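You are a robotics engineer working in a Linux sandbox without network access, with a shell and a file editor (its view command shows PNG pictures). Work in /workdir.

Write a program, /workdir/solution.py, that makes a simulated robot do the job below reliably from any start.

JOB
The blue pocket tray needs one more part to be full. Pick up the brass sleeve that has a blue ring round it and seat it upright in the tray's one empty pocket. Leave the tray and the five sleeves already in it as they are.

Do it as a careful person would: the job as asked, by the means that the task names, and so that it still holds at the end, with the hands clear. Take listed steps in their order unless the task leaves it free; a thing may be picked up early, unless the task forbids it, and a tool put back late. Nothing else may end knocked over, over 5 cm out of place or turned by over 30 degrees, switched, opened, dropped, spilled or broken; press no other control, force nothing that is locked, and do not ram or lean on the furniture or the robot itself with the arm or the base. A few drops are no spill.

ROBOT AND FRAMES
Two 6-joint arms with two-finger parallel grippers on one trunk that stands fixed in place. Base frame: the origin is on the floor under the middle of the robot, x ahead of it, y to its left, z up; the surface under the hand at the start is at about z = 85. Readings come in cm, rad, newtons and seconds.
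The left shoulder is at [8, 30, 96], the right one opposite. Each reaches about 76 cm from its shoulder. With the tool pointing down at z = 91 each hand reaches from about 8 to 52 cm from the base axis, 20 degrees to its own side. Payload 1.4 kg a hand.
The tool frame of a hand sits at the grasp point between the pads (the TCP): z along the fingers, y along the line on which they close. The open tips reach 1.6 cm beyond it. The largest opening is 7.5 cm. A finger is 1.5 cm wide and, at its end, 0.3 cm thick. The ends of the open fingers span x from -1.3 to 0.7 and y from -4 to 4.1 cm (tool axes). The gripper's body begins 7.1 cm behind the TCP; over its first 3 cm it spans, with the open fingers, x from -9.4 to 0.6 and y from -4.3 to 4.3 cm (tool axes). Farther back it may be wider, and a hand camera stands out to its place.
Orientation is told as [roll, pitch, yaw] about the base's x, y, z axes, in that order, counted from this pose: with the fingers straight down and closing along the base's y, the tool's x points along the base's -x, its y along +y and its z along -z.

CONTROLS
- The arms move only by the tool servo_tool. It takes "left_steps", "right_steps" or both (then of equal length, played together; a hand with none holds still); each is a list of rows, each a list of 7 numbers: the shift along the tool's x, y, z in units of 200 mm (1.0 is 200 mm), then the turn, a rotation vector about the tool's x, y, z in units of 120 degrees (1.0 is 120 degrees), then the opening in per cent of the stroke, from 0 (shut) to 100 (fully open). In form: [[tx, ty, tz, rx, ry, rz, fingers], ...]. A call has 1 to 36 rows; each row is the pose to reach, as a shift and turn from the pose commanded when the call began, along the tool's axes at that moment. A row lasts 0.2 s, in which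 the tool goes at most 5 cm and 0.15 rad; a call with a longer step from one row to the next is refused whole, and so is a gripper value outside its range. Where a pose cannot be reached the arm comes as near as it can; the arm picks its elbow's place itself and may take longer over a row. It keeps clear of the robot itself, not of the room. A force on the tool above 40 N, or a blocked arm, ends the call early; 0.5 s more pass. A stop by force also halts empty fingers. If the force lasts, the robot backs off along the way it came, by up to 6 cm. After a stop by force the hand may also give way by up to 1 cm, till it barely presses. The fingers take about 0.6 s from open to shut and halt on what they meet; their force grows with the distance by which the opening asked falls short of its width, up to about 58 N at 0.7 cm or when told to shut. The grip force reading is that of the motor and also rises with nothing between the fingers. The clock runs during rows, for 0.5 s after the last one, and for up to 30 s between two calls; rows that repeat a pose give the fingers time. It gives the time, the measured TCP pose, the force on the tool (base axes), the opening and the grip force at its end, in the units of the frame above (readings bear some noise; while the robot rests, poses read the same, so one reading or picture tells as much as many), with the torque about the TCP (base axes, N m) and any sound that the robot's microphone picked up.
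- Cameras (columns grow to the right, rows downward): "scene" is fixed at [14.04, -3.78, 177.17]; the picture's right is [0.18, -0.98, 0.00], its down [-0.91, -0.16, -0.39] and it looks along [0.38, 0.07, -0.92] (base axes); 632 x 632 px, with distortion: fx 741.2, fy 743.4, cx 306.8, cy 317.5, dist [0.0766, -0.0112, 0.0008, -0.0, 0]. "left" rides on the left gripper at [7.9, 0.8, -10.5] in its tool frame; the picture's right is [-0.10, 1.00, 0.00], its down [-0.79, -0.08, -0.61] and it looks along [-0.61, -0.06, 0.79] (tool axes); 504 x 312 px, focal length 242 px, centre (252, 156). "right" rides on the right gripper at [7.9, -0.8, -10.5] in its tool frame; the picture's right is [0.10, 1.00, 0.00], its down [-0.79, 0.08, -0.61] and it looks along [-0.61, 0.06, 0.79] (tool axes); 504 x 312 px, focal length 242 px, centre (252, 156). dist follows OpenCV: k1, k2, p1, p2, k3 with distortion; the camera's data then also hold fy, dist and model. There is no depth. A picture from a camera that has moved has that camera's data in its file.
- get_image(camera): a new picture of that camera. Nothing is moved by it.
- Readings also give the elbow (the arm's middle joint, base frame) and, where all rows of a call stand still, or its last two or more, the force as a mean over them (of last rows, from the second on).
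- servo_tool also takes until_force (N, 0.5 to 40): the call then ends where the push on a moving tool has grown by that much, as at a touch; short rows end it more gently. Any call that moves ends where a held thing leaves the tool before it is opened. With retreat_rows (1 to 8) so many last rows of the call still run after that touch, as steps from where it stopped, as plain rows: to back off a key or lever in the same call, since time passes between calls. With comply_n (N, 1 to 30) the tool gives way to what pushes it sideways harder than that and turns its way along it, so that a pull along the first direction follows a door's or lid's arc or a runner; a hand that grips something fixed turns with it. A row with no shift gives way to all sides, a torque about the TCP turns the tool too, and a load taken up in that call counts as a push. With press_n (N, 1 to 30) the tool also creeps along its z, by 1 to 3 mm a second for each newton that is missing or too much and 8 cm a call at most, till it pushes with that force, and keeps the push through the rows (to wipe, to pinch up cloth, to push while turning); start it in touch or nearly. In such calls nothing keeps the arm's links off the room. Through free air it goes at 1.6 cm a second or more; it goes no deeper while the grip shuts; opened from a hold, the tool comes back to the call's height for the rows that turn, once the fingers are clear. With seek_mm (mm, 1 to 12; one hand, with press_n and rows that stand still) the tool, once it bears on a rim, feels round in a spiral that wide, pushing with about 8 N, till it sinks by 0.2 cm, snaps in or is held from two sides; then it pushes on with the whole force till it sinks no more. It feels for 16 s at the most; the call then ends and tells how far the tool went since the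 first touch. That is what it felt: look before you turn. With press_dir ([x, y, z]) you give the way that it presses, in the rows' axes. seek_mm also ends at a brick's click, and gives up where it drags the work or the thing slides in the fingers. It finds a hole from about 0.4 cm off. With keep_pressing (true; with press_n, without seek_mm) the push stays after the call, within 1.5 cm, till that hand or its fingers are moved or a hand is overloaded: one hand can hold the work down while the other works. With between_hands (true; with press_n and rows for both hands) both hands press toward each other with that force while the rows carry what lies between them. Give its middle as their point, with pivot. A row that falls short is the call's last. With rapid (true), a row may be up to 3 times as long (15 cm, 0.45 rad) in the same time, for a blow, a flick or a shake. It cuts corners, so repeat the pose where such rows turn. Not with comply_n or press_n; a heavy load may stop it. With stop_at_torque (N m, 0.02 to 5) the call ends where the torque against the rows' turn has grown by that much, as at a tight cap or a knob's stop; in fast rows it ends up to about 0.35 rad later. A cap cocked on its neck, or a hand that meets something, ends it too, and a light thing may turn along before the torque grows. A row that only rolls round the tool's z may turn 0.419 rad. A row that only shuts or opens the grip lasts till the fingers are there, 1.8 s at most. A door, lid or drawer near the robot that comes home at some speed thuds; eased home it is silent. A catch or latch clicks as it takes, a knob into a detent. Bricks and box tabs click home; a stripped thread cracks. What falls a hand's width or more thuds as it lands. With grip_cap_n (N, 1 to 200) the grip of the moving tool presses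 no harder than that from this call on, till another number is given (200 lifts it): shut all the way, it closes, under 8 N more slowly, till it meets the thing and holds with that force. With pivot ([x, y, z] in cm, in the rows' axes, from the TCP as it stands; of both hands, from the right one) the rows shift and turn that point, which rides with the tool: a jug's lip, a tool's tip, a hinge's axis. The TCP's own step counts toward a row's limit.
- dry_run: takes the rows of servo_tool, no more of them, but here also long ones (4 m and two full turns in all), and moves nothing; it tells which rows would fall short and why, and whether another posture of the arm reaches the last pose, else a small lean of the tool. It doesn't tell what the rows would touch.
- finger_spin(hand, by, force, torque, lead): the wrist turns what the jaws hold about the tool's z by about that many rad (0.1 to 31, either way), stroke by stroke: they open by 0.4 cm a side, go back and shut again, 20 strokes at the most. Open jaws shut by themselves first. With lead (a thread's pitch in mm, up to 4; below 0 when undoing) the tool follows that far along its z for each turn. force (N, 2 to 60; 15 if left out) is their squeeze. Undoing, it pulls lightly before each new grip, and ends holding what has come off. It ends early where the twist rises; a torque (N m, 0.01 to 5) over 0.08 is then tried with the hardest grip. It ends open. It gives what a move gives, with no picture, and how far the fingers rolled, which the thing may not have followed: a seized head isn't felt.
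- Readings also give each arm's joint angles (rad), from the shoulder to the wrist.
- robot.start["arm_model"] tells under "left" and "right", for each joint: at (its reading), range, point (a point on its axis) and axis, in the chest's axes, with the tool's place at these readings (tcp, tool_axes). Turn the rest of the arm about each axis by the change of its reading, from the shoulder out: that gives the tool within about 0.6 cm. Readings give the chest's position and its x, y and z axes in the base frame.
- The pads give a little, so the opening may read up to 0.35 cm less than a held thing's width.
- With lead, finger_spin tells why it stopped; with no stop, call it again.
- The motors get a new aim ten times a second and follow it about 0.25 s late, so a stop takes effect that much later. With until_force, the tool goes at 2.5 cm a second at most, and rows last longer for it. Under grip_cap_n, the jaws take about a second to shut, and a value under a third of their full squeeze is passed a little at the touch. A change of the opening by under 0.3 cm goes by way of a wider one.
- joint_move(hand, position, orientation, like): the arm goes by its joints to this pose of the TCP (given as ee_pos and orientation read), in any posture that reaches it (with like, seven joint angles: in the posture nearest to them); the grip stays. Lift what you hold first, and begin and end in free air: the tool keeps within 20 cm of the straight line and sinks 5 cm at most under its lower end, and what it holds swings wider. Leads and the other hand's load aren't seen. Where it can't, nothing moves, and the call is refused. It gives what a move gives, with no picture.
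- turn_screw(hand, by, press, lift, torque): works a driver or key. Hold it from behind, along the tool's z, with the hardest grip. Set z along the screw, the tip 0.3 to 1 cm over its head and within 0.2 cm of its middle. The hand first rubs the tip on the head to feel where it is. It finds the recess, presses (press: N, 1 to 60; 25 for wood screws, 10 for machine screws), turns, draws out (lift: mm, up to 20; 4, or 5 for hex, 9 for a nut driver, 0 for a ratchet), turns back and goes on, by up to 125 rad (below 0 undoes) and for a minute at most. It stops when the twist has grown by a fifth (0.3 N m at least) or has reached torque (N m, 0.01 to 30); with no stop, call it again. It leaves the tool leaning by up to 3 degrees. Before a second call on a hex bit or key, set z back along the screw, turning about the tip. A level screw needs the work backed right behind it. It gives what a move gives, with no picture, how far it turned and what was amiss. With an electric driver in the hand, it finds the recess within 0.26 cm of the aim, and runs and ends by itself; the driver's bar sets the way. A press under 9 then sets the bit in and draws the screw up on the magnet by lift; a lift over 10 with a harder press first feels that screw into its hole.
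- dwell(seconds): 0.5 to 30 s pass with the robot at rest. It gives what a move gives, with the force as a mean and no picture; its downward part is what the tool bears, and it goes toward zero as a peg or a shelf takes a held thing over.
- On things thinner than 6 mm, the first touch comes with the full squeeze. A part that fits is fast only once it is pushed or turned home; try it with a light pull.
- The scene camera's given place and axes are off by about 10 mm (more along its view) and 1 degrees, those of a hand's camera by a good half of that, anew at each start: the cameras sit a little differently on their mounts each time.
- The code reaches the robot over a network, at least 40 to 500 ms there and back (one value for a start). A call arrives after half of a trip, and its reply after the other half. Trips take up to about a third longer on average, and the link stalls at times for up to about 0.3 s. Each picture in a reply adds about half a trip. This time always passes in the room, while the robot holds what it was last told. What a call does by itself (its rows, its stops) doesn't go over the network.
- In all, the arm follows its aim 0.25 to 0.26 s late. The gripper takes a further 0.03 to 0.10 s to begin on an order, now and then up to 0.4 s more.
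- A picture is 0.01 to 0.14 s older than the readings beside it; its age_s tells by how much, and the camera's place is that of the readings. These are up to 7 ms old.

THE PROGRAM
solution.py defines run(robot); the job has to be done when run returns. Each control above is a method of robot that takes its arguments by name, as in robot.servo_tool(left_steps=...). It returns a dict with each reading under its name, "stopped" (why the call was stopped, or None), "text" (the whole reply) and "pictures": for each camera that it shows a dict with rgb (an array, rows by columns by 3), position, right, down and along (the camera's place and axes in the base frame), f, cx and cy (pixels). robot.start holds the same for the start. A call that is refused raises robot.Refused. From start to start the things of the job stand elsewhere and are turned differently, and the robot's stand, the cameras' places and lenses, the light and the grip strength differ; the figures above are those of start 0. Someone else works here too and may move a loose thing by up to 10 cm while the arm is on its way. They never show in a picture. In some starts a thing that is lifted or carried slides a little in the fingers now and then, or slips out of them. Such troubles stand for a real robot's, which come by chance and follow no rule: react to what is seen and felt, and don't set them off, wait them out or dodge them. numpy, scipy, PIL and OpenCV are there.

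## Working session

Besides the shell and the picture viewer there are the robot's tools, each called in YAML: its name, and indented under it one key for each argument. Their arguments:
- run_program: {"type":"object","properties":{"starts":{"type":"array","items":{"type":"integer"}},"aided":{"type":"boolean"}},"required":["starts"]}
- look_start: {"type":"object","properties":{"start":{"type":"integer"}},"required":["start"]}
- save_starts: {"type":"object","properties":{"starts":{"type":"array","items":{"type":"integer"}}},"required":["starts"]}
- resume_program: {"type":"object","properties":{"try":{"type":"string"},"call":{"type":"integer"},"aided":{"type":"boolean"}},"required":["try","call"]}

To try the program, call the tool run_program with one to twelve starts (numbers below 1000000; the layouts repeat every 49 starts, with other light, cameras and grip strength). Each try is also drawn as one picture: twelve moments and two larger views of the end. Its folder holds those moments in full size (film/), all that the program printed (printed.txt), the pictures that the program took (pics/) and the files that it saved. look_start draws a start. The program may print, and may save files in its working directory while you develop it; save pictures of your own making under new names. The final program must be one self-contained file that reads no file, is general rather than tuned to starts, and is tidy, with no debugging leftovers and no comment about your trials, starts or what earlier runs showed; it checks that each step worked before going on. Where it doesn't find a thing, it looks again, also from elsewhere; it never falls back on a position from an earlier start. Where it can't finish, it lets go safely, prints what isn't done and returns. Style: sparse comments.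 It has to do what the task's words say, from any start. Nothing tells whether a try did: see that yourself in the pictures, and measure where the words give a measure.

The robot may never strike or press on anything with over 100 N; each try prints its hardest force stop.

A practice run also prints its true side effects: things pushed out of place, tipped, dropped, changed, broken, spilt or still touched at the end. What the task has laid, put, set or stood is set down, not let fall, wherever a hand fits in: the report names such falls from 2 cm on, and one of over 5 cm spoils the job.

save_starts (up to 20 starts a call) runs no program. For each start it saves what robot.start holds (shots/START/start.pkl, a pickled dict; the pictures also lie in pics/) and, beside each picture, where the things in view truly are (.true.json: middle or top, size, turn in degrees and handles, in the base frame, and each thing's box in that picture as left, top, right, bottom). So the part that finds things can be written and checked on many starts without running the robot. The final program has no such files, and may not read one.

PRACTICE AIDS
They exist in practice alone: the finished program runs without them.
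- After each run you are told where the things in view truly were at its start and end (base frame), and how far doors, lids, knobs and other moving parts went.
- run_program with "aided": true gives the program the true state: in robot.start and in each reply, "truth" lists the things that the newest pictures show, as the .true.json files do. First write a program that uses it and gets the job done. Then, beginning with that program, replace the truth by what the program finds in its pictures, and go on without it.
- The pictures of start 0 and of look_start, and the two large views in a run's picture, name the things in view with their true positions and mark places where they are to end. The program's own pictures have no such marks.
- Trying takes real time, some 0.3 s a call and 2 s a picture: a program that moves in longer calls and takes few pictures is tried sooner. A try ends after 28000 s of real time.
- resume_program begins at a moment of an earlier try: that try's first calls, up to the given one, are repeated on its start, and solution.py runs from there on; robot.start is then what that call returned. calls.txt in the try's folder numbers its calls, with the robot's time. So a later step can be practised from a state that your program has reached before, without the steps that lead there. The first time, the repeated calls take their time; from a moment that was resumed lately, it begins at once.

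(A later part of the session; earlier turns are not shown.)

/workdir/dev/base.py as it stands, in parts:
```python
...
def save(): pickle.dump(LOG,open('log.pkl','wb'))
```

```bash
cd /workdir; cut -c1-150 runs/006_start9/printed.txt | head -125
```

```text
still 1.1 cq [  -4  465 1626 1040 1560   -6] e [-1 -1  1  0  0 -1] dp [0.01 0.01 0.  ] F [0.4, -0.6, -0.1] 
up 3.1 cq [  -4  429 1277 1424 1560   -6] e [  1   0 -13   3   0   1] dp [-0.22  0.06 -0.31] F [-1.2, 0.2, -1.9] 
hover 5.9 cq [ 552  134 1631  714 1571    0] e [  7 -16  17 -19   9  -2] dp [ 0.13  0.14 -0.26] F [0.8, 0.4, -0.9] 
free 7.1 cq [ 572  154 1611  734 1591   20] e [ 8  2  4 -6 10 10] dp [0.08 0.22 0.12] F [-2.0, 2.2, -3.1] 
free 8.3 cq [ 582  164 1601  744 1601   30] e [10  9 -6  6 13  9] dp [0.08 0.24 0.14] F [-2.3, 1.8, -2.0] 
free 9.5 cq [ 587  169 1596  749 1606   35] e [ 4  5 -3 -1  9  4] dp [-0.07  0.16  0.03] F [-2.5, 2.5, -2.7] 
free 10.7 cq [ 592  174 1591  754 1611   40] e [ 7  8 -8  4 12  7] dp [-0.03  0.21  0.05] F [-2.2, 3.6, -1.7] 
free 11.9 cq [ 597  179 1586  759 1616   45] e [  4  11 -11   7   3   5] dp [-0.05  0.15  0.07] F [-2.4, 2.2, -2.2] 
free 13.2 cq [ 602  184 1581  764 1621   50] e [  7   9 -12  10   7   8] dp [0.01 0.21 0.02] F [-2.6, 3.5, -2.2] 
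free 14.4 cq [ 597  179 1586  759 1616   45] e [ 4  4 -4  2  3  3] dp [0.   0.12 0.05] F [-3.0, 1.2, -2.4] 
free 15.6 cq [ 592  174 1591  754 1611   40] e [-1  1  1 -2 -2 -2] dp [-0.03 -0.01  0.01] F [-0.4, 0.3, -0.3] 
free 16.8 cq [ 587  169 1596  749 1606   35] e [-3 -4  6 -7 -7 -5] dp [-0.03 -0.04 -0.06] F [-1.6, 0.1, -0.8] 
free 18.0 cq [ 582  164 1601  744 1601   30] e [-4 -9  9 -6 -6 -3] dp [ 0.05 -0.11 -0.13] F [1.8, -1.1, 1.6] 
free 19.1 cq [ 572  154 1611  734 1591   20] e [ -4 -15   9  -3  -6  -1] dp [ 0.17 -0.14 -0.35] F [2.9, -2.7, 1.7] 
free 20.4 cq [ 562  144 1621  724 1581   10] e [ -5 -20  14  -7  -7  -2] dp [ 0.17 -0.21 -0.39] F [2.1, -3.3, 0.4] 
free 21.6 cq [ 552  134 1631  714 1571    0] e [ -3 -20  17 -10  -9  -2] dp [ 0.18 -0.13 -0.35] F [4.2, -2.4, 1.0] 
free 22.8 cq [ 542  124 1641  704 1561  -10] e [ -6 -14   4  -3  -8  -5] dp [ 0.02 -0.15 -0.47] F [2.7, -2.5, 1.7] 
free 24.0 cq [ 532  114 1651  694 1551  -20] e [ -6 -19  12  -8  -8  -3] dp [ 0.13 -0.15 -0.39] F [3.8, -2.7, 2.2] 
free 25.2 cq [ 527  109 1656  689 1546  -25] e [ -2 -17  10  -7  -4  -1] dp [ 0.1  -0.07 -0.44] F [2.4, -1.9, 0.3] 
free 26.4 cq [ 522  104 1661  684 1541  -30] e [ -2 -18  13 -11  -9  -6] dp [ 0.15 -0.04 -0.33] F [3.1, -2.4, 1.6] 
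free 27.6 cq [ 552  134 1631  714 1571    0] e [ 6  5  6 -3  4  7] dp [0.1  0.22 0.29] F [-2.6, 2.3, -1.4] 
dwell 31.4 cq [ 552  134 1631  714 1571    0] e [ 6  3  6 -5  4  7] dp [0.1  0.19 0.3 ] F [-3.2, 2.8, -1.9] 
freer 33.8 cq [ 563  115 1592  739 1604    9] e [  4 -12  -3   4  11   4] dp [ 0.11 -0.01 -0.54] F [3.5, -1.0, 1.1] 
freer 35.0 cq [ 571  137 1656  674 1599  -37] e [ 6 10  1 -8  4 -6] dp [-0.1   0.24  0.36] F [1.4, -0.2, 2.5] 
freer 37.4 cq [ 571  108 1634  698 1565  -38] e [  2 -14  -5   2  -6   0] dp [ 0.14  0.16 -0.72] F [0.4, 0.0, -1.4] 
freer 38.8 cq [ 522  147 1640  705 1611   39] e [-3  0 10 -7  5  6] dp [-0.03 -0.17  0.32] F [-1.3, 0.3, -0.5] 
freer 41.6 cq [ 567  146 1622  685 1589    2] e [ 5 -1 -5 -1 -1 -3] dp [ 0.01  0.32 -0.29] F [-0.6, 1.8, -1.2] 
freer 42.8 cq [ 537  133 1665  703 1577  -14] e [ -4 -12   3   8  -4  -5] dp [ 0.2  -0.24 -0.28] F [2.3, -1.5, 0.4] 
freer 44.6 cq [ 560  121 1662  692 1581  -33] e [  5 -19   4  -8   0  -7] dp [ 0.1   0.13 -0.73] F [1.0, 0.4, -2.2] 
freer 45.8 cq [ 579  157 1661  679 1558  -28] e [ 7  9 -1 -3 -2 -2] dp [0.03 0.3  0.23] F [-2.5, 1.5, 0.1] 
freer 48.6 cq [ 548  157 1595  707 1547  -33] e [-2  3 -9  5 -3  0] dp [-0.09  0.01 -0.14] F [-3.0, 0.7, -1.5] 
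freer 49.8 cq [ 559  118 1606  750 1560  -31] e [ 2 -9  0  3  7  0] dp [ 0.11 -0.12 -0.35] F [4.5, -3.0, 1.4] 
free 51.0 cq [ 552  134 1631  714 1571    0] e [ 0  5  8 -9  4  9] dp [-0.07  0.03  0.33] F [-2.4, 1.5, -1.0] 
every row is in reach
left hand would fall short: row 1 (row 1: the arm is stretched; short by 22.7 cm and 0.0 rad; no clear posture reaches the last pose from here)
jm 52.6 cq [ 552  134 1631  714 1571    0] e [-1  5  6 -3  4  7] dp [-0.   -0.05  0.35] F [1.2, -0.3, 0.7] 
t: 52.6
left_ee_pos: [41.79, 7.9, 102.05]
left_orientation: [0.002, -0.67, -0.562]
left_contact_force: [1.2, -0.3, 0.7]
left_ft_torque: [-0.01, 0.05, -0.06]
left_grip_width: 7.5
left_finger_force: 0.0
free2 53.8 cq [ 572  154 1611  734 1591   20] e [ 1 11 -9  3  1  4] dp [-0.12  0.16  0.11] F [-3.7, 2.8, -2.4] 
free2 55.0 cq [ 582  164 1601  744 1601   30] e [ 3 10 -8  7  4  4] dp [-0.02  0.1   0.11] F [-2.7, 3.6, -2.0] 
free2 56.2 cq [ 587  169 1596  749 1606   35] e [  6  15 -13  12   9   9] dp [0.01 0.18 0.22] F [-1.1, 2.8, -0.6] 
free2 57.4 cq [ 592  174 1591  754 1611   40] e [ 6 10 -9  7  7  5] dp [-0.04  0.19  0.09] F [-2.3, 2.4, -1.9] 
free2 58.6 cq [ 597  179 1586  759 1616   45] e [  5  13 -13  12   9   7] dp [-0.01  0.13  0.16] F [-3.5, 2.5, -2.5] 
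free2 59.8 cq [ 602  184 1581  764 1621   50] e [ 5  6 -2  3  8  3] dp [0.03 0.1  0.11] F [-2.8, 3.9, -2.0] 
free2 61.0 cq [ 597  179 1586  759 1616   45] e [4 1 1 0 5 0] dp [0.03 0.02 0.1 ] F [0.8, 0.0, 1.0] 
free2 62.2 cq [ 592  174 1591  754 1611   40] e [ 0 -4  6 -5  0 -4] dp [ 0.04  0.   -0.01] F [-1.4, 0.2, -0.2] 
free2 63.4 cq [ 587  169 1596  749 1606   35] e [-3 -7  6  0  0 -3] dp [ 0.06 -0.17 -0.17] F [-1.6, -1.9, 0.3] 
free2 64.6 cq [ 582  164 1601  744 1601   30] e [ -6 -12  11  -6  -5  -8] dp [ 0.03 -0.26 -0.22] F [2.8, -2.2, 0.5] 
free2 65.8 cq [ 572  154 1611  734 1591   20] e [ -4 -14   7  -6  -6  -6] dp [-0.02 -0.14 -0.41] F [2.6, -2.3, 2.0] 
free2 67.0 cq [ 562  144 1621  724 1581   10] e [ -5 -18  10  -6  -7  -6] dp [ 0.12 -0.18 -0.44] F [3.7, -2.3, 2.1] 
free2 68.2 cq [ 552  134 1631  714 1571    0] e [ -3 -14   6  -5  -7  -3] dp [ 0.05 -0.08 -0.46] F [3.4, -2.4, 1.4] 
free2 69.4 cq [ 542  124 1641  704 1561  -10] e [ -3 -12   7  -6  -5  -3] dp [ 0.05 -0.04 -0.33] F [3.2, -3.4, 2.2] 
free2 70.6 cq [ 532  114 1651  694 1551  -20] e [ -2 -19  16 -15  -4  -3] dp [ 0.08 -0.09 -0.39] F [3.2, -2.4, 1.2] 
free2 71.8 cq [ 527  109 1656  689 1546  -25] e [  0 -11   7  -6   0  -2] dp [ 0.06 -0.03 -0.29] F [4.7, -3.7, 1.8] 
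free2 73.0 cq [ 522  104 1661  684 1541  -30] e [  0 -16  12 -11   0  -2] dp [ 0.09 -0.02 -0.38] F [1.7, -1.7, 0.3] 
free2 74.2 cq [ 552  134 1631  714 1571    0] e [ 7  7 -4  2  9  7] dp [0.01 0.22 0.12] F [-3.5, 3.3, -2.8] 
dwell 78.0 cq [ 552  134 1631  714 1571    0] e [ 7  7 -4  2  9  7] dp [0.01 0.2  0.14] F [-2.7, 2.0, -2.7] 
free2r 80.4 cq [ 563  115 1592  739 1604    9] e [  3 -12  -8   2   5   0] dp [ 0.02  0.04 -0.74] F [0.1, 0.7, -1.3] 
free2r 81.6 cq [ 571  137 1656  674 1599  -37] e [ 6  8  0 -3  2  0] dp [0.01 0.22 0.33] F [-0.3, 0.1, 0.9] 
free2r 84.0 cq [ 571  108 1634  698 1565  -38] e [  2  -9 -15  10  -6  -3] dp [ 0.07  0.16 -0.79] F [-2.2, 2.1, -3.6] 
free2r 85.4 cq [ 522  147 1640  705 1611   39] e [-3  6 -8 10  5  4] dp [-0.07 -0.18  0.1 ] F [-2.3, 2.3, -1.4] 
free2r 88.2 cq [ 567  146 1622  685 1589    2] e [ 5  1 -6 -1 -4 -5] dp [-0.01  0.3  -0.22] F [0.2, 0.6, -0.5] 
free2r 89.4 cq [ 537  133 1665  703 1577  -14] e [-4 -7  5  1 -4 -4] dp [ 0.11 -0.2  -0.02] F [2.3, -2.3, 0.7] 
free2r 91.2 cq [ 560  121 1662  692 1581  -33] e [  5 -15  -1  -6   0  -5] dp [ 0.07  0.2  -0.67] F [0.6, 1.0, -0.9] 
free2r 92.4 cq [ 579  157 1661  679 1558  -28] e [ 3 10 -2 -3 -4  0] dp [-0.04  0.27  0.23] F [-2.2, 1.8, -0.9] 
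free2r 95.2 cq [ 548  157 1595  707 1547  -33] e [ -4   5 -11   7  -3  -2] dp [-0.14 -0.   -0.13] F [-3.9, 1.4, -4.0] 
free2r 96.4 cq [ 559  118 1606  750 1560  -31] e [  0 -18   2   6  -2  -1] dp [ 0.28 -0.15 -0.59] F [2.3, -0.8, -0.8] 
free2 97.7 cq [ 552  134 1631  714 1571    0] e [-3 -2 -8  4  4  2] dp [-0.12 -0.08 -0.32] F [2.8, -2.1, 2.0] 
pre 99.4 cq [ 552  214 1896  368 1571    0] e [ 2 15  2 -6  2  0] dp [0.05 0.04 0.68] F [-0.4, -0.4, 1.8] 
at 101.0 cq [ 552  431 1730  318 1571    0] e [  0  12 -19   6   2   2] dp [-0.28  0.21  0.  ] F [-3.7, 1.4, -1.9] 
at 102.2 cq [ 553  443 1712  323 1571    1] e [  1  12 -16  12   2   3] dp [-0.11  0.11  0.09] F [-3.8, 2.8, 0.1] 
shut 104.2 cq [ 553  443 1712  323 1571    1] e [ 1 10 -4 -5  5  3] dp [-0.17  0.09  0.28] F [-1.6, 2.1, 1.8] 
lift 105.4 cq [ 553  434 1695  349 1571    1] e [  1  -1 -15  12   5   3] dp [-0.19  0.13 -0.37] F [-4.0, 0.9, -2.3] 
lift 106.6 cq [ 553  426 1678  374 1571    1] e [  3  -7 -18  -8   5   4] dp [-0.63  0.45 -1.08] F [-5.5, 1.6, -3.0] 
lift 107.8 cq [ 553  419 1660  400 1571    1] e [  1 -14 -26 -12   5   4] dp [-0.96  0.62 -1.74] F [-4.3, 2.7, -5.3] 
lift 109.0 cq [ 553  412 1641  425 1571    1] e [  1 -21 -35 -22   5   4] dp [-1.33  0.84 -2.4 ] F [-4.5, 2.6, -6.3] 
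lift 110.2 cq [ 553  406 1621  451 1571    1] e [  1 -27 -30 -36   4   3] dp [-1.49  0.9  -2.64] F [-2.7, 1.9, -6.7] 
lift 111.4 cq [ 553  401 1601  477 1571    1] e [  1 -32 -36 -31   4   4] dp [-1.5   0.96 -3.  ] F [-2.3, 0.0, -6.6] 
lift 112.6 cq [ 553  396 1579  504 1571    1] e [  3 -35 -35 -27   4   4] dp [-1.39  0.96 -3.17] F [-2.1, 1.6, -7.2] 
lift 113.8 cq [ 553  392 1557  530 1571    1] e [  3 -39 -33 -30   5   4] dp [-1.34  0.91 -3.25] F [-1.7, 0.5, -7.7] 
lift 116.0 cq [ 553  164 1451  863 1571    1] e [  0 -38 -34 -34   2   4] dp [-0.91  0.52 -3.02] F [0.9, 0.0, -7.0] 
load 117.2 cq [ 573  184 1431  883 1591   21] e [ -1 -20 -39 -30   1   7] dp [-1.01  0.65 -2.42] F [-2.1, 2.0, -8.6] 
load 118.4 cq [ 583  194 1421  893 1601   31] e [  0 -15 -38 -29  -1   7] dp [-1.04  0.71 -2.21] F [-3.8, 2.6, -8.7] 
load 119.6 cq [ 588  199 1416  898 1606   36] e [  5 -16 -38 -29   6   5] dp [-0.93  0.78 -2.19] F [-2.9, 2.8, -9.1] 
load 120.8 cq [ 593  204 1411  903 1611   41] e [  5 -14 -36 -27   5   8] dp [-0.89  0.77 -2.1 ] F [-2.0, 3.1, -6.9] 
load 122.0 cq [ 598  209 1406  908 1616   46] e [  3 -16 -34 -34   2   4] dp [-0.98  0.81 -2.11] F [-2.9, 2.3, -7.9] 
load 123.2 cq [ 603  214 1401  913 1621   51] e [  3 -13 -39 -29   3   6] dp [-0.97  0.81 -2.04] F [-3.6, 2.9, -7.6] 
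load 124.4 cq [ 598  209 1406  908 1616   46] e [ -1 -18 -32 -34  -2   2] dp [-1.04  0.69 -2.1 ] F [-4.0, 2.5, -8.7] 
load 125.6 cq [ 593  204 1411  903 1611   41] e [ -2 -23 -25 -39  -2  -3] dp [-1.03  0.59 -2.14] F [-3.6, 2.5, -8.0] 
load 126.8 cq [ 588  199 1416  898 1606   36] e [ -7 -26 -20 -44  -8  -8] dp [-1.06  0.5  -2.19] F [-0.8, 0.3, -5.7] 
load 128.0 cq [ 583  194 1421  893 1601   31] e [  0 -31 -17 -41  -3   0] dp [-0.81  0.56 -2.2 ] F [-0.5, -0.1, -5.7] 
load 129.2 cq [ 573  184 1431  883 1591   21] e [ -3 -39 -18 -40  -8   0] dp [-0.74  0.51 -2.58] F [3.4, -2.8, -2.1] 
load 130.4 cq [ 563  174 1441  873 1581   11] e [ -1 -42 -20 -38  -6  -1] dp [-0.76  0.49 -2.75] F [7.6, -4.7, -1.8] 
load 131.7 cq [ 553  164 1451  863 1571    1] e [ -2 -47 -10 -48  -7   1] dp [-0.74  0.5  -2.72] F [4.6, -3.5, -2.8] 
load 132.9 cq [ 543  154 1461  853 1561   -9] e [ -2 -45 -14 -48  -8   1] dp [-0.76  0.5  -2.75] F [3.4, -3.5, -3.4] 
load 134.1 cq [ 533  144 1471  843 1551  -19] e [ -3 -44 -16 -47  -9   0] dp [-0.79  0.54 -2.8 ] F [2.9, -2.1, -3.7] 
load 135.3 cq [ 528  139 1476  838 1546  -24] e [ -6 -49 -11 -52 -13  -3] dp [-0.82  0.45 -2.88] F [1.7, -2.3, -5.7] 
load 136.5 cq [ 523  134 1481  833 1541  -29] e [ -2 -44 -10 -52  -9  -3] dp [-0.79  0.5  -2.66] F [3.3, -2.1, -3.5] 
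load 137.8 cq [ 553  164 1451  863 1571    1] e [  1 -18 -40 -32  -2   4] dp [-1.01  0.78 -2.4 ] F [-6.8, 4.8, -10.0] 
dwell 141.6 cq [ 553  164 1451  863 1571    1] e [  1 -18 -40 -32  -2   4] dp [-1.    0.76 -2.37] F [-3.4, 1.6, -7.9] 
loadr 144.0 cq [ 564  146 1412  888 1604    9] e [  7 -36 -37 -39  11   6] dp [-0.89  0.72 -3.14] F [2.2, -0.8, -6.0] 
loadr 145.2 cq [ 572  168 1476  823 1600  -37] e [  7 -14 -15 -53   1   0] dp [-0.98  0.93 -1.62] F [0.7, 0.5, -3.3] 
loadr 147.6 cq [ 572  138 1454  847 1565  -37] e [  5 -44 -31 -41  -4   1] dp [-0.77  0.76 -3.32] F [1.6, 0.0, -7.1] 
loadr 149.0 cq [ 523  178 1460  854 1611   39] e [ -1 -17 -25 -43   4   9] dp [-1.12  0.62 -1.97] F [-4.1, 2.2, -8.3] 
loadr 151.8 cq [ 568  176 1442  834 1589    3] e [  9 -23 -29 -47   1   1] dp [-0.95  1.09 -2.46] F [0.3, 1.0, -5.1] 
loadr 153.0 cq [ 538  163 1486  852 1577  -13] e [ -1 -34 -25 -36  -4  -3] dp [-0.91  0.51 -2.54] F [5.2, -4.5, -2.1] 
loadr 154.8 cq [ 561  151 1482  841 1581  -32] e [  4 -39 -29 -42  -2  -6] dp [-0.9   0.79 -2.99] F [3.1, -1.2, -4.4] 
loadr 156.0 cq [ 580  187 1481  828 1558  -27] e [  1 -19 -25 -41  -9  -1] dp [-1.    0.85 -2.08] F [-1.5, 1.6, -6.8] 
loadr 158.8 cq [ 549  188 1415  855 1547  -32] e [ -4 -23 -30 -42  -8  -2] dp [-1.11  0.61 -2.44] F [-1.8, -0.3, -6.9] 
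loadr 160.0 cq [ 560  148 1427  898 1561  -31] e [  0 -39 -25 -31  -1  -3] dp [-0.66  0.4  -2.72] F [4.0, -2.6, -3.1] 
load 161.2 cq [ 553  164 1451  863 1571    1] e [ -6 -23 -29 -36  -2   3] dp [-1.05  0.44 -2.29] F [-0.3, 0.3, -6.6] 
dn 163.2 cq [ 552  376 1563  540 1571    0] e [  2 -15 -22 -46   0   2] dp [-1.31  0.92 -1.91] F [-0.5, 0.3, -2.9] 
dn 164.4 cq [ 552  380 1585  513 1571    0] e [  2 -11 -21 -51   0   2] dp [-1.39  0.97 -1.8 ] F [0.0, -1.7, -3.3] 
dn 165.7 cq [ 552  385 1607  487 1571    0] e [  0 -11 -25 -47  -2   2] dp [-1.45  0.98 -1.9 ] F [-0.7, -0.4, -1.4] 
dn 166.8 cq [ 552  390 1628  461 1571    0] e [  0 -13 -21 -49  -2   2] dp [-1.45  0.93 -1.86] F [0.1, 0.1, -3.4] 
dn 168.0 cq [ 552  396 1648  435 1571    0] e [ -3 -12 -22 -48  -2   0] dp [-1.52  0.85 -1.82] F [4.7, -2.3, -2.4] 
dn 169.3 cq [ 552  402 1668  409 1571    0] e [ -1 -15 -20 -47  -2   0] dp [-1.49  0.88 -1.92] F [0.2, 0.5, -3.5] 
dn 170.5 cq [ 552  409 1686  383 1571    0] e [ -1 -12 -14 -41  -2   0] dp [-1.2   0.72 -1.46] F [0.7, -0.3, -1.0] 
dn 171.7 cq [ 552  417 1704  358 1571    0] e [  0  -5  -6 -33  -2   0] dp [-0.79  0.54 -0.82] F [2.7, -0.8, 1.1] 
dn 172.9 cq [ 552  426 1721  332 1571    0] e [  0   4   4 -36  -2   0] dp [-0.58  0.38 -0.17] F [0.2, -0.9, 2.5] 
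```

```bash
cd /workdir; python3 - <<'E'
import pickle,numpy as np
from PIL import Image,ImageDraw
ims=[]
for s in range(2,14):
    d=pickle.load(open(f'shots/{s}/start.pkl','rb'))
    p=d['pictures']['left']
    i=Image.fromarray(p['rgb']).rotate(180); dr=ImageDraw.Draw(i); dr.text((3,3),f"{s} f={p['f']} {p['cx']} {p['cy']} {p.get('dist')}",fill=(255,255,0))
    from scipy.spatial.transform import Rotation as Rot
    R=Rot.from_euler('xyz',d['left_orientation']).as_matrix()@np.diag([-1.,1,-1]); P=np.array(d['left_ee_pos'])
    C=np.array([p['right'],p['down'],p['along']])
    print(s,(R.T@(p['position']-P)).round(2),(C@R).round(3).tolist())
    for y in(-3.75,3.75):
        for x in (0,):
            v=C@(P+R@[x,y,1.6]-p['position']); u=503-(v[0]/v[2]*p['f']+p['cx']); w=311-(v[1]/v[2]*p['f']+p['cy'])
            dr.ellipse([u-2,w-2,u+2,w+2],outline=(255,0,0))
    ims.append(np.array(i))
Image.fromarray(np.vstack([np.hstack(ims[i*3:i*3+3]) for i in range(4)])).save('dev/v.png')
E
```

```text
2 [  7.91   0.73 -10.5 ] [[-0.096, 0.995, 0.0], [-0.788, -0.075, -0.611], [-0.608, -0.059, 0.792]]
3 [  7.88   0.75 -10.5 ] [[-0.096, 0.995, 0.0], [-0.787, -0.076, -0.613], [-0.61, -0.059, 0.79]]
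4 [  7.93   0.76 -10.51] [[-0.099, 0.995, -0.0], [-0.786, -0.078, -0.613], [-0.611, -0.061, 0.79]]
5 [  7.94   0.79 -10.49] [[-0.097, 0.995, -0.0], [-0.787, -0.077, -0.612], [-0.609, -0.059, 0.791]]
6 [  7.9    0.76 -10.51] [[-0.099, 0.995, 0.0], [-0.788, -0.078, -0.611], [-0.608, -0.06, 0.792]]
7 [  7.99   0.77 -10.49] [[-0.097, 0.995, 0.001], [-0.786, -0.076, -0.613], [-0.61, -0.06, 0.79]]
8 [  7.93   0.78 -10.5 ] [[-0.096, 0.995, -0.001], [-0.786, -0.077, -0.613], [-0.61, -0.058, 0.79]]
9 [  7.87   0.76 -10.47] [[-0.096, 0.995, -0.001], [-0.788, -0.077, -0.611], [-0.608, -0.058, 0.792]]
10 [  7.91   0.79 -10.5 ] [[-0.099, 0.995, 0.0], [-0.789, -0.079, -0.61], [-0.607, -0.061, 0.793]]
11 [  7.91   0.79 -10.51] [[-0.098, 0.995, -0.001], [-0.789, -0.079, -0.609], [-0.606, -0.059, 0.793]]
12 [  7.9    0.78 -10.51] [[-0.099, 0.995, -0.002], [-0.787, -0.079, -0.611], [-0.609, -0.059, 0.791]]
13 [  7.93   0.79 -10.48] [[-0.097, 0.995, 0.0], [-0.786, -0.076, -0.614], [-0.611, -0.06, 0.789]]
```

View /workdir/dev/v.png

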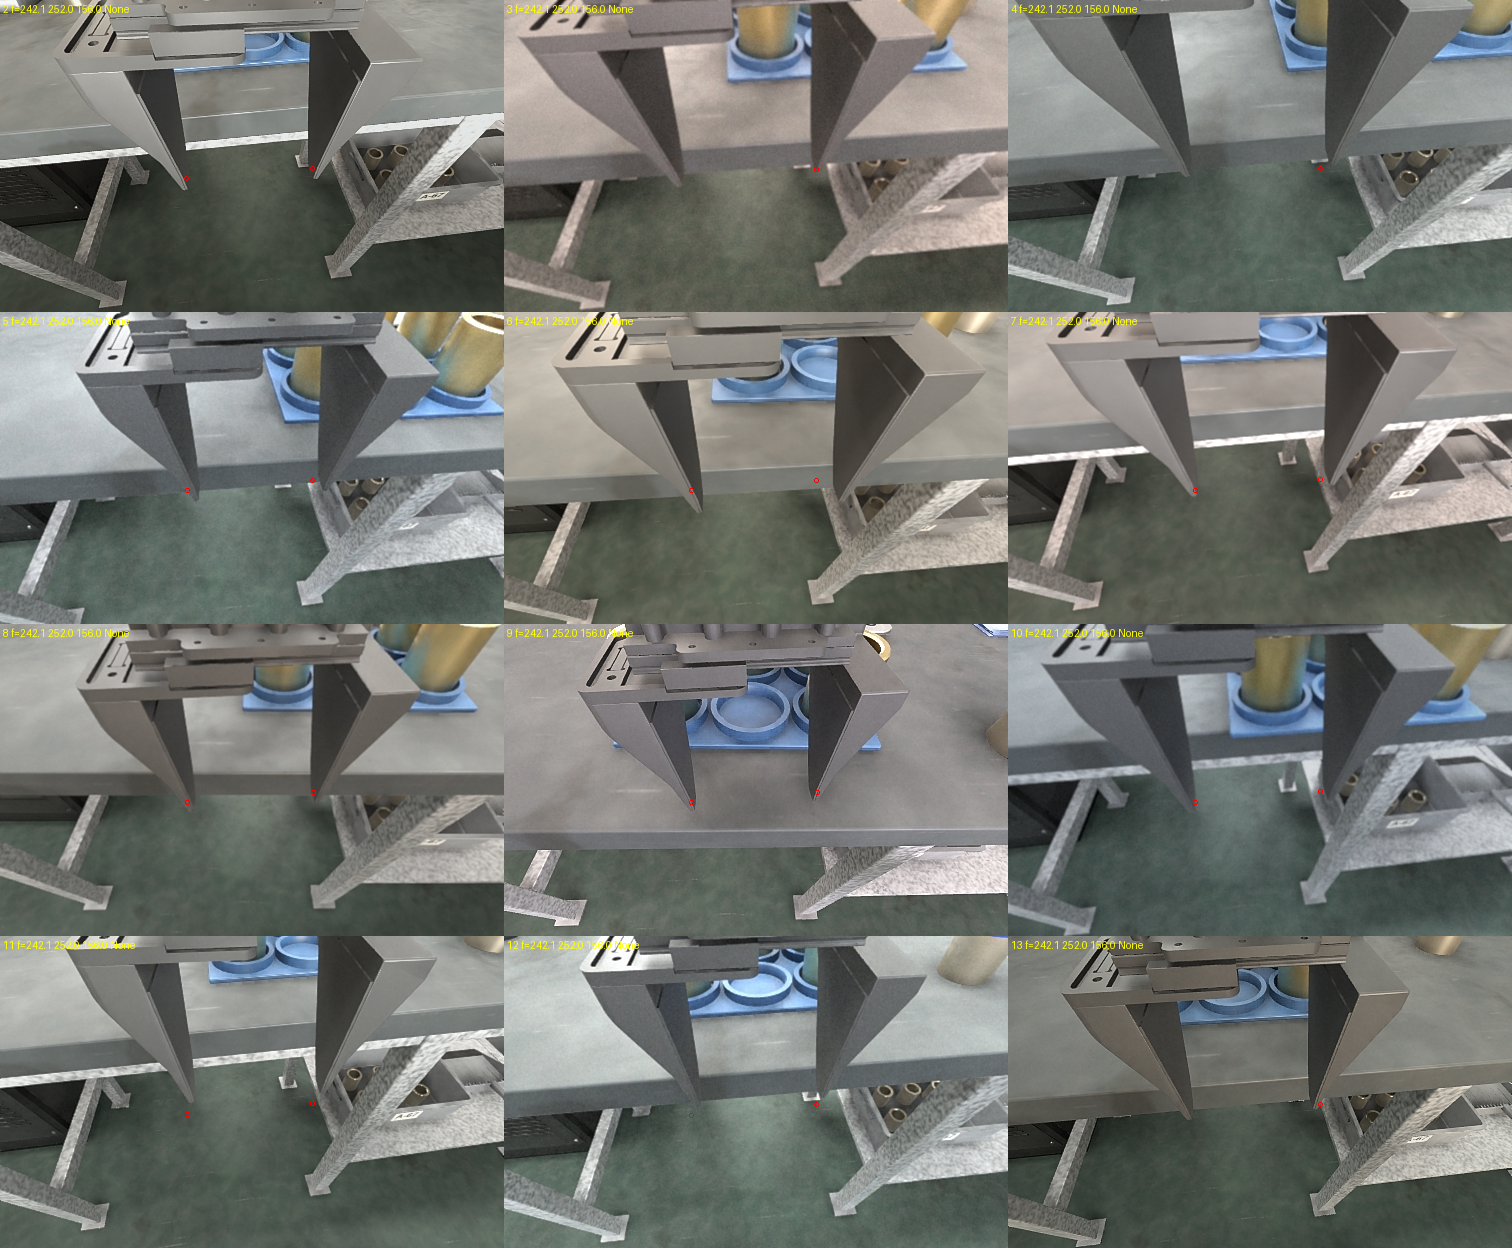

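```bash
cd /workdir; cat > dev/zoom.py <<'E'
import sys,pickle,numpy as np,cv2
from PIL import Image,ImageDraw
def zoom(rgb,box,k=4,gamma=.7,grid=20):
    x0,y0,x1,y1=box
    i=cv2.resize((255*(rgb[y0:y1,x0:x1]/255.)**gamma).astype(np.uint8),None,fx=k,fy=k,interpolation=cv2.INTER_CUBIC)
    i=Image.fromarray(i); d=ImageDraw.Draw(i)
    for x in range(-(-x0//grid)*grid,x1,grid):
        d.text(((x-x0+.5)*k,0),str(x),fill=(255,255,0))
        for y in range(-(-y0//grid)*grid,y1,grid):
            a,b=(x-x0+.5)*k,(y-y0+.5)*k; d.ellipse([a-1,b-1,a+1,b+1],fill=(255,0,0))
    for y in range(-(-y0//grid)*grid,y1,grid): d.text((0,(y-y0+.5)*k),str(y),fill=(255,255,0))
    return np.array(i)
E
python3 - <<'E'
import sys; sys.path.insert(0,'dev')
from zoom import *
a=[zoom(pickle.load(open(f'shots/{s}/start.pkl','rb'))['pictures'][c]['rgb'],(50,100,470,312)) for s,c in((13,'left'),(2,'right'))]
Image.fromarray(np.vstack(a)).save('dev/v.png')
E
```

```text
(no output)
```

View /workdir/dev/v.png

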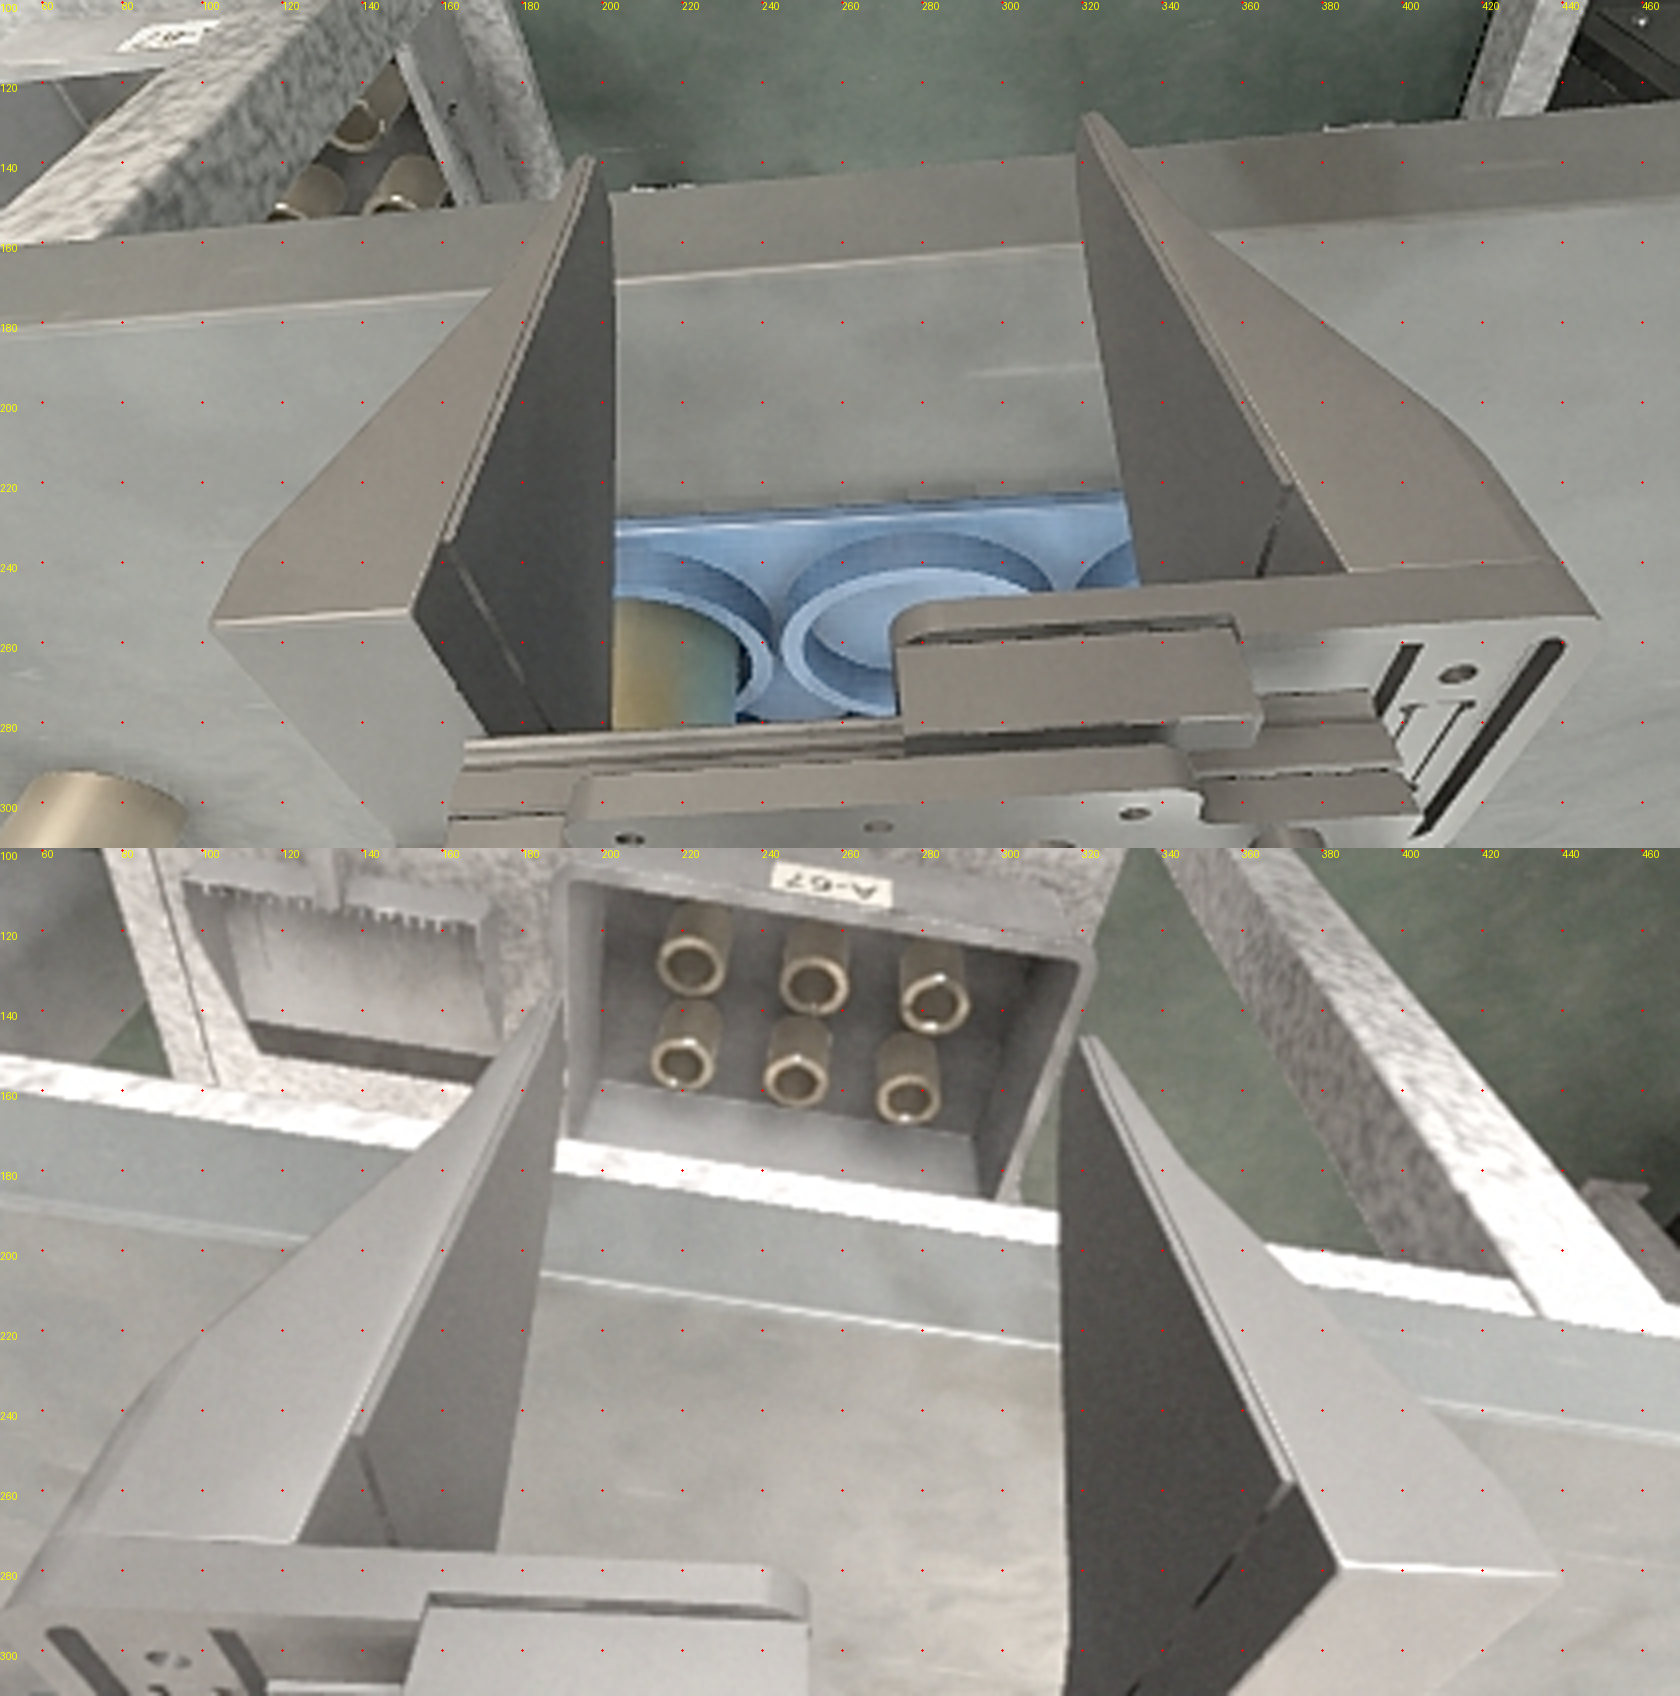

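```bash
cd /workdir; python3 - <<'E'
import sys; sys.path.insert(0,'dev')
from zoom import *
a=[zoom(np.array(Image.open(f'runs/005_start1/pics/{n}_left.png').convert('RGB'))[::-1,::-1],b,gamma=.8) for n,b in(('027',(40,90,460,312)),('030',(40,90,460,312)))]
Image.fromarray(np.vstack(a)).save('dev/v.png')
E
```

```text
(no output)
```

View /workdir/dev/v.png

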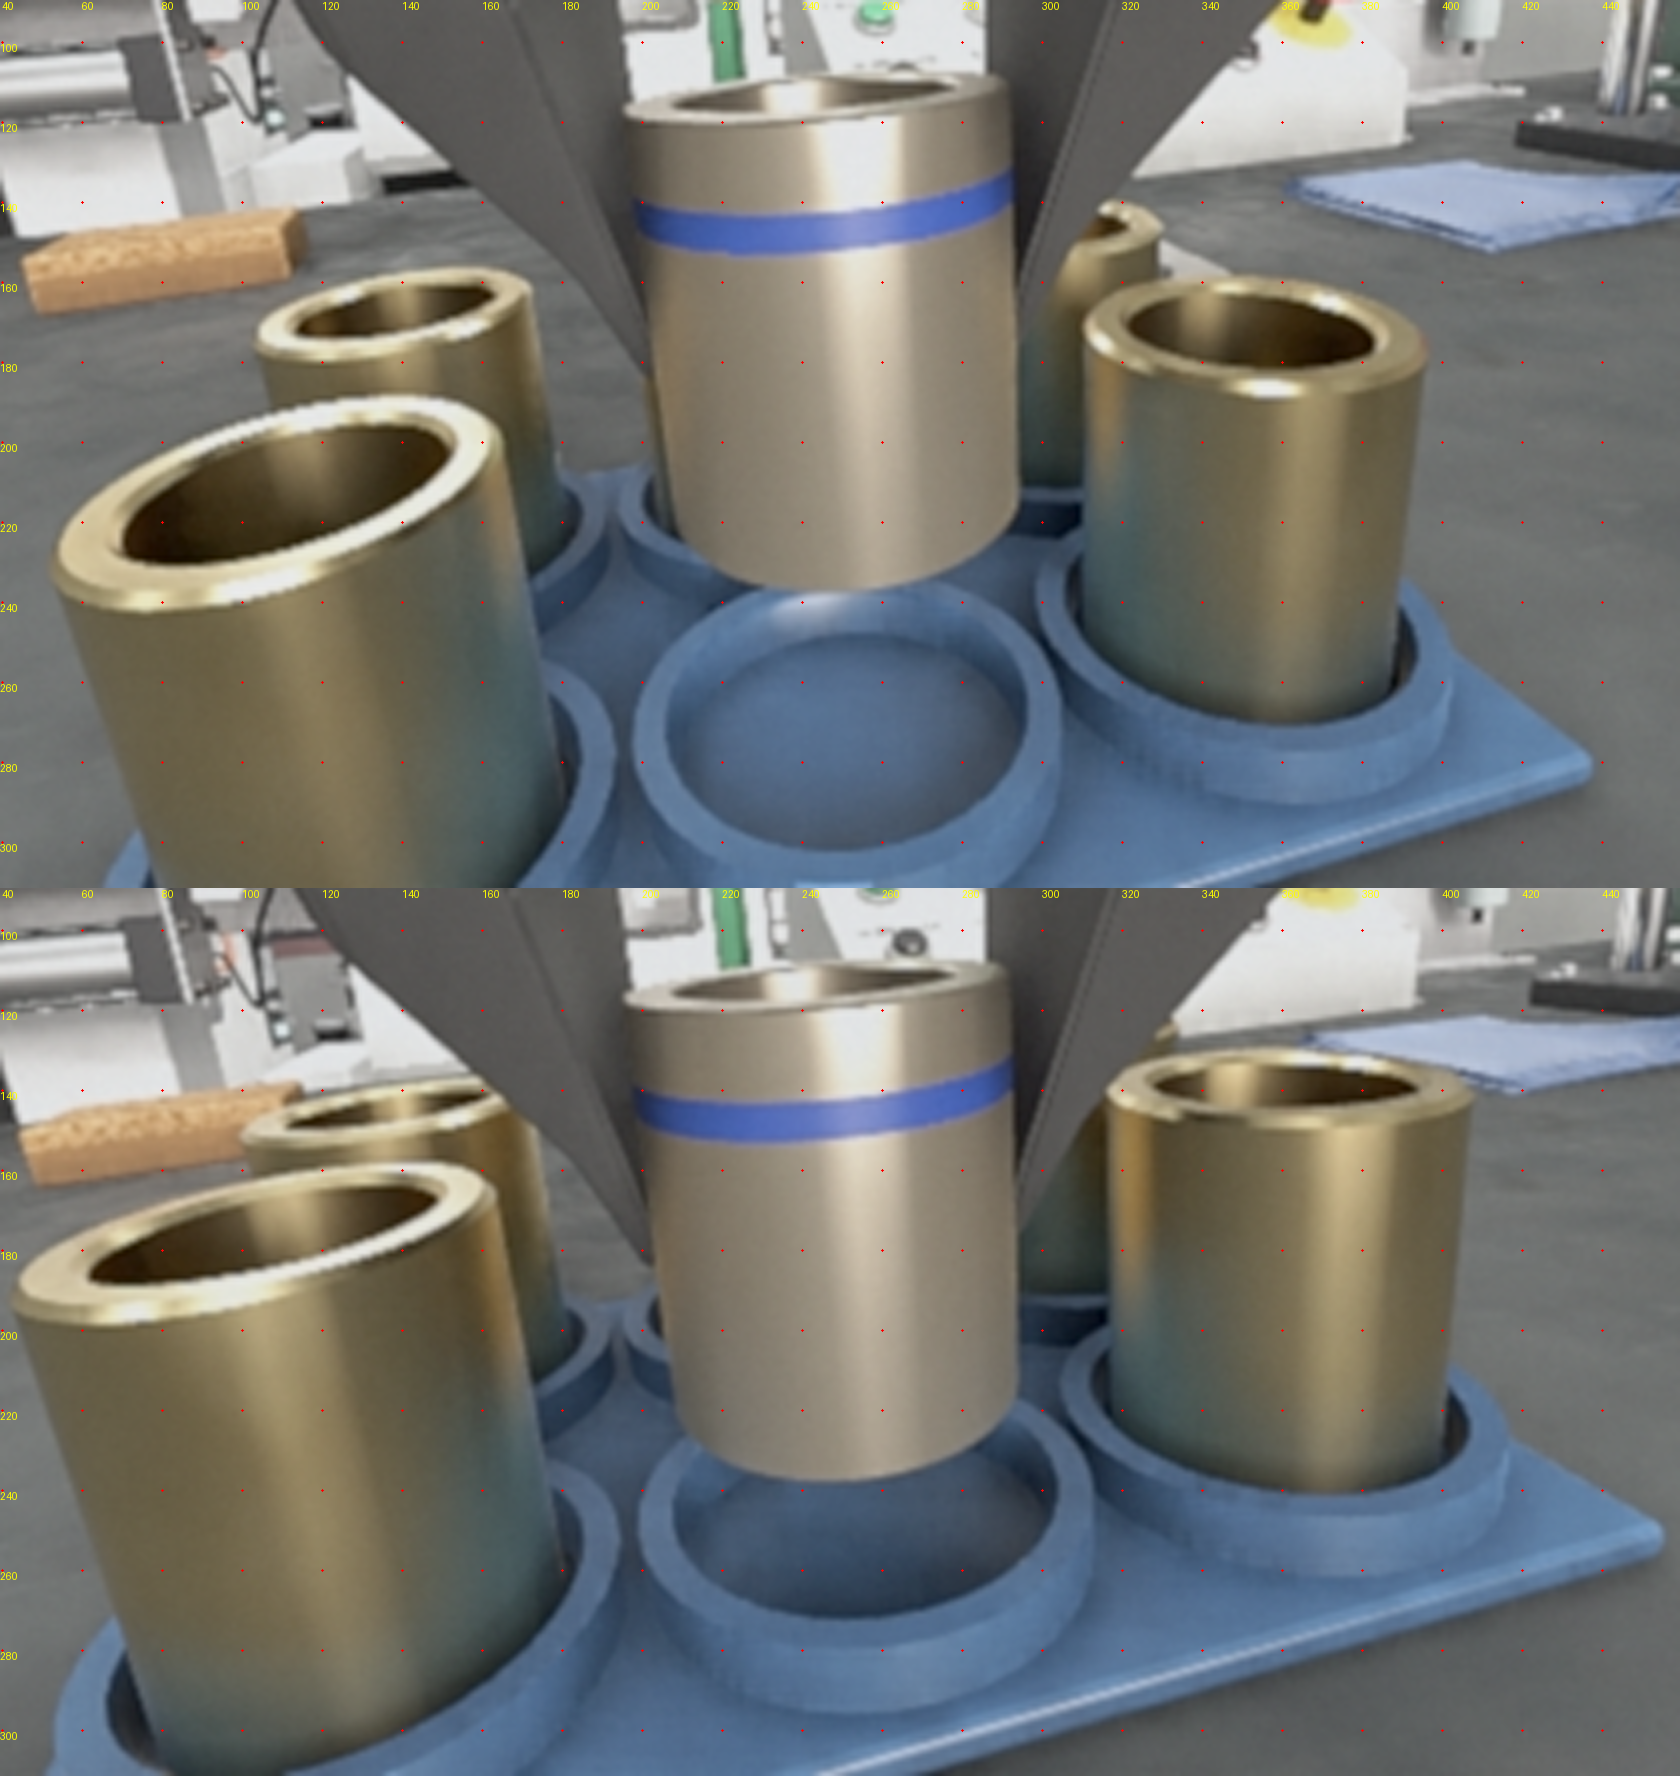

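```bash
cd /workdir; cat > dev/fing0.py <<'E'
import sys,pickle,numpy as np,cv2,glob
sys.path.insert(0,'dev')
from scipy.optimize import least_squares
from scipy.spatial.transform import Rotation as Rot
D=np.diag([-1.,1,-1])
def nominal(side):
    P=[];C=[]
    for f in glob.glob('shots/*/start.pkl'):
        d=pickle.load(open(f,'rb')); p=d['pictures'][side]
        R=Rot.from_euler('xyz',d[side+'_orientation']).as_matrix()@D
        P.append(R.T@(p['position']-d[side+'_ee_pos'])); C.append(np.array([p['right'],p['down'],p['along']])@R)
    return np.median(P,0),np.median(C,0),np.std(P,0)
for s in('left','right'): print(nominal(s))
P,C,_=nominal('left')
def proj(X,o): v=(np.atleast_2d(X)-P-o)@C.T; return v[:,:2]/v[:,2:]*242.1+[251.5,155.5]
def back(uv,o,axis,val):
    d=C.T@[(uv[0]-251.5)/242.1,(uv[1]-155.5)/242.1,1]; return P+o+d*(val-(P+o)[axis])/d[axis]
def r(x):
    o=x[:3]; return np.r_[(proj([[.3,-3.75,1.6],[.3,3.75,1.6]],o)-[[197.5,138.5],[321,127.5]]).ravel(),(proj([[x[3],-3.75,x[4]],[x[3],3.75,x[4]]],o)-[[163.5,235],[370,220]]).ravel()]
s=least_squares(r,[0,0,0,.6,-4]); o=s.x[:3]; print(s.x,s.fun)
for uv in((202,151),(203,220),(203,282),(152.5,251.5)): print(back(uv,o,1,-3.75))
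for uv in((318.5,140),(333.5,246),(387,242)): print(back(uv,o,1,3.75))
for uv in((194,139),(184,158),(111,238),(102.5,255.5),(152.5,251.5),(324,128),(345,155),(414,205),(447,254),(387,242)): print(uv,back(uv,o,0,s.x[3]))
E
python3 dev/fing0.py
```

```text
(array([  7.9173339 ,   0.77590774, -10.50482803]), array([[-9.75128955e-02,  9.95225420e-01,  2.33653556e-04],
       [-7.86968999e-01, -7.68185180e-02, -6.12148106e-01],
       [-6.09107689e-01, -5.98543876e-02,  7.90741698e-01]]), array([0.03072875, 0.02218536, 0.0243444 ]))
(array([  7.93932209,  -0.80339381, -10.47166362]), array([[ 9.75263954e-02,  9.95226822e-01,  8.76211958e-05],
       [-7.87017390e-01,  7.69839281e-02, -6.11963303e-01],
       [-6.09096580e-01,  5.96970117e-02,  7.90872502e-01]]), array([0.0758558 , 0.05877443, 0.04625875]))
[ 0.27958377 -0.4798487  -0.30906292  0.7476263  -5.47443356] [ 1.01912952 -0.48283773  1.1915475   0.29966555 -0.72853213 -1.38030824
 -0.60079102  1.41147364]
[-0.67873119 -3.75        1.57668336]
[-3.36484031 -3.75       -1.73492158]
[-5.32891762 -3.75       -4.45029908]
[ 1.02647908 -3.75       -6.35592284]
[-0.9782327   3.75        2.18803913]
[-4.81624089  3.75       -3.00316639]
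[ 1.24907106  3.75       -6.60664143]
(194, 139) [ 0.7476263  -3.77611242  0.83496347]
(184, 158) [ 0.7476263  -3.97276573 -0.91146687]
(111, 238) [ 0.7476263  -5.72733434 -5.53111485]
(102.5, 255.5) [ 0.7476263  -5.7040371  -6.23134537]
(152.5, 251.5) [ 0.7476263  -3.90734809 -6.18255592]
(324, 128) [0.7476263  3.64676876 0.86174019]
(345, 155) [ 0.7476263   4.04487454 -1.66776062]
(414, 205) [ 0.7476263   5.57850625 -4.87793366]
(447, 254) [ 0.7476263   5.56176941 -6.80948882]
(387, 242) [ 0.7476263   3.9992802  -6.30299292]
```

```bash
cd /workdir; cat > dev/rect.py <<'E'
import pickle,numpy as np,cv2,json
from PIL import Image,ImageDraw
def rect(p,z,x0=30,x1=95,y0=-40,y1=50,k=5):
    X,Y=np.meshgrid(np.arange(x1,x0,-1/k),np.arange(y1,y0,-1/k),indexing='ij')
    v=(np.dstack([X,Y,0*X+z])-p['position'])@np.array([p['right'],p['down'],p['along']]).T
    a=v[...,:2]/v[...,2:]; r2=(a**2).sum(-1,keepdims=True); d=p['dist']
    a=a*(1+d[0]*r2+d[1]*r2**2)
    return cv2.remap(p['rgb'],(a[...,0]*p['f']+p['cx']).astype('f4'),(a[...,1]*p['fy']+p['cy']).astype('f4'),cv2.INTER_LINEAR)
if __name__=='__main__':
  ims=[]
  for s in (0,1,2,4,9,10,15,16,20,22,24,26,35,36,40,46):
    p=pickle.load(open(f'shots/{s}/start.pkl','rb'))['pictures']['scene']
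    i=Image.fromarray(rect(p,85)); d=ImageDraw.Draw(i); d.text((3,3),str(s),fill=(255,255,0))
    for x in range(35,95,5): d.line([200,(95-x)*5,210,(95-x)*5],fill=(255,0,0)); d.text((212,(95-x)*5-5),str(x),fill=(255,255,0))
    ims.append(np.array(i))
  Image.fromarray(np.vstack([np.hstack(ims[i*4:i*4+4]) for i in range(4)])).save('dev/v.png')
E
python3 dev/rect.py
```

```text
(no output)
```

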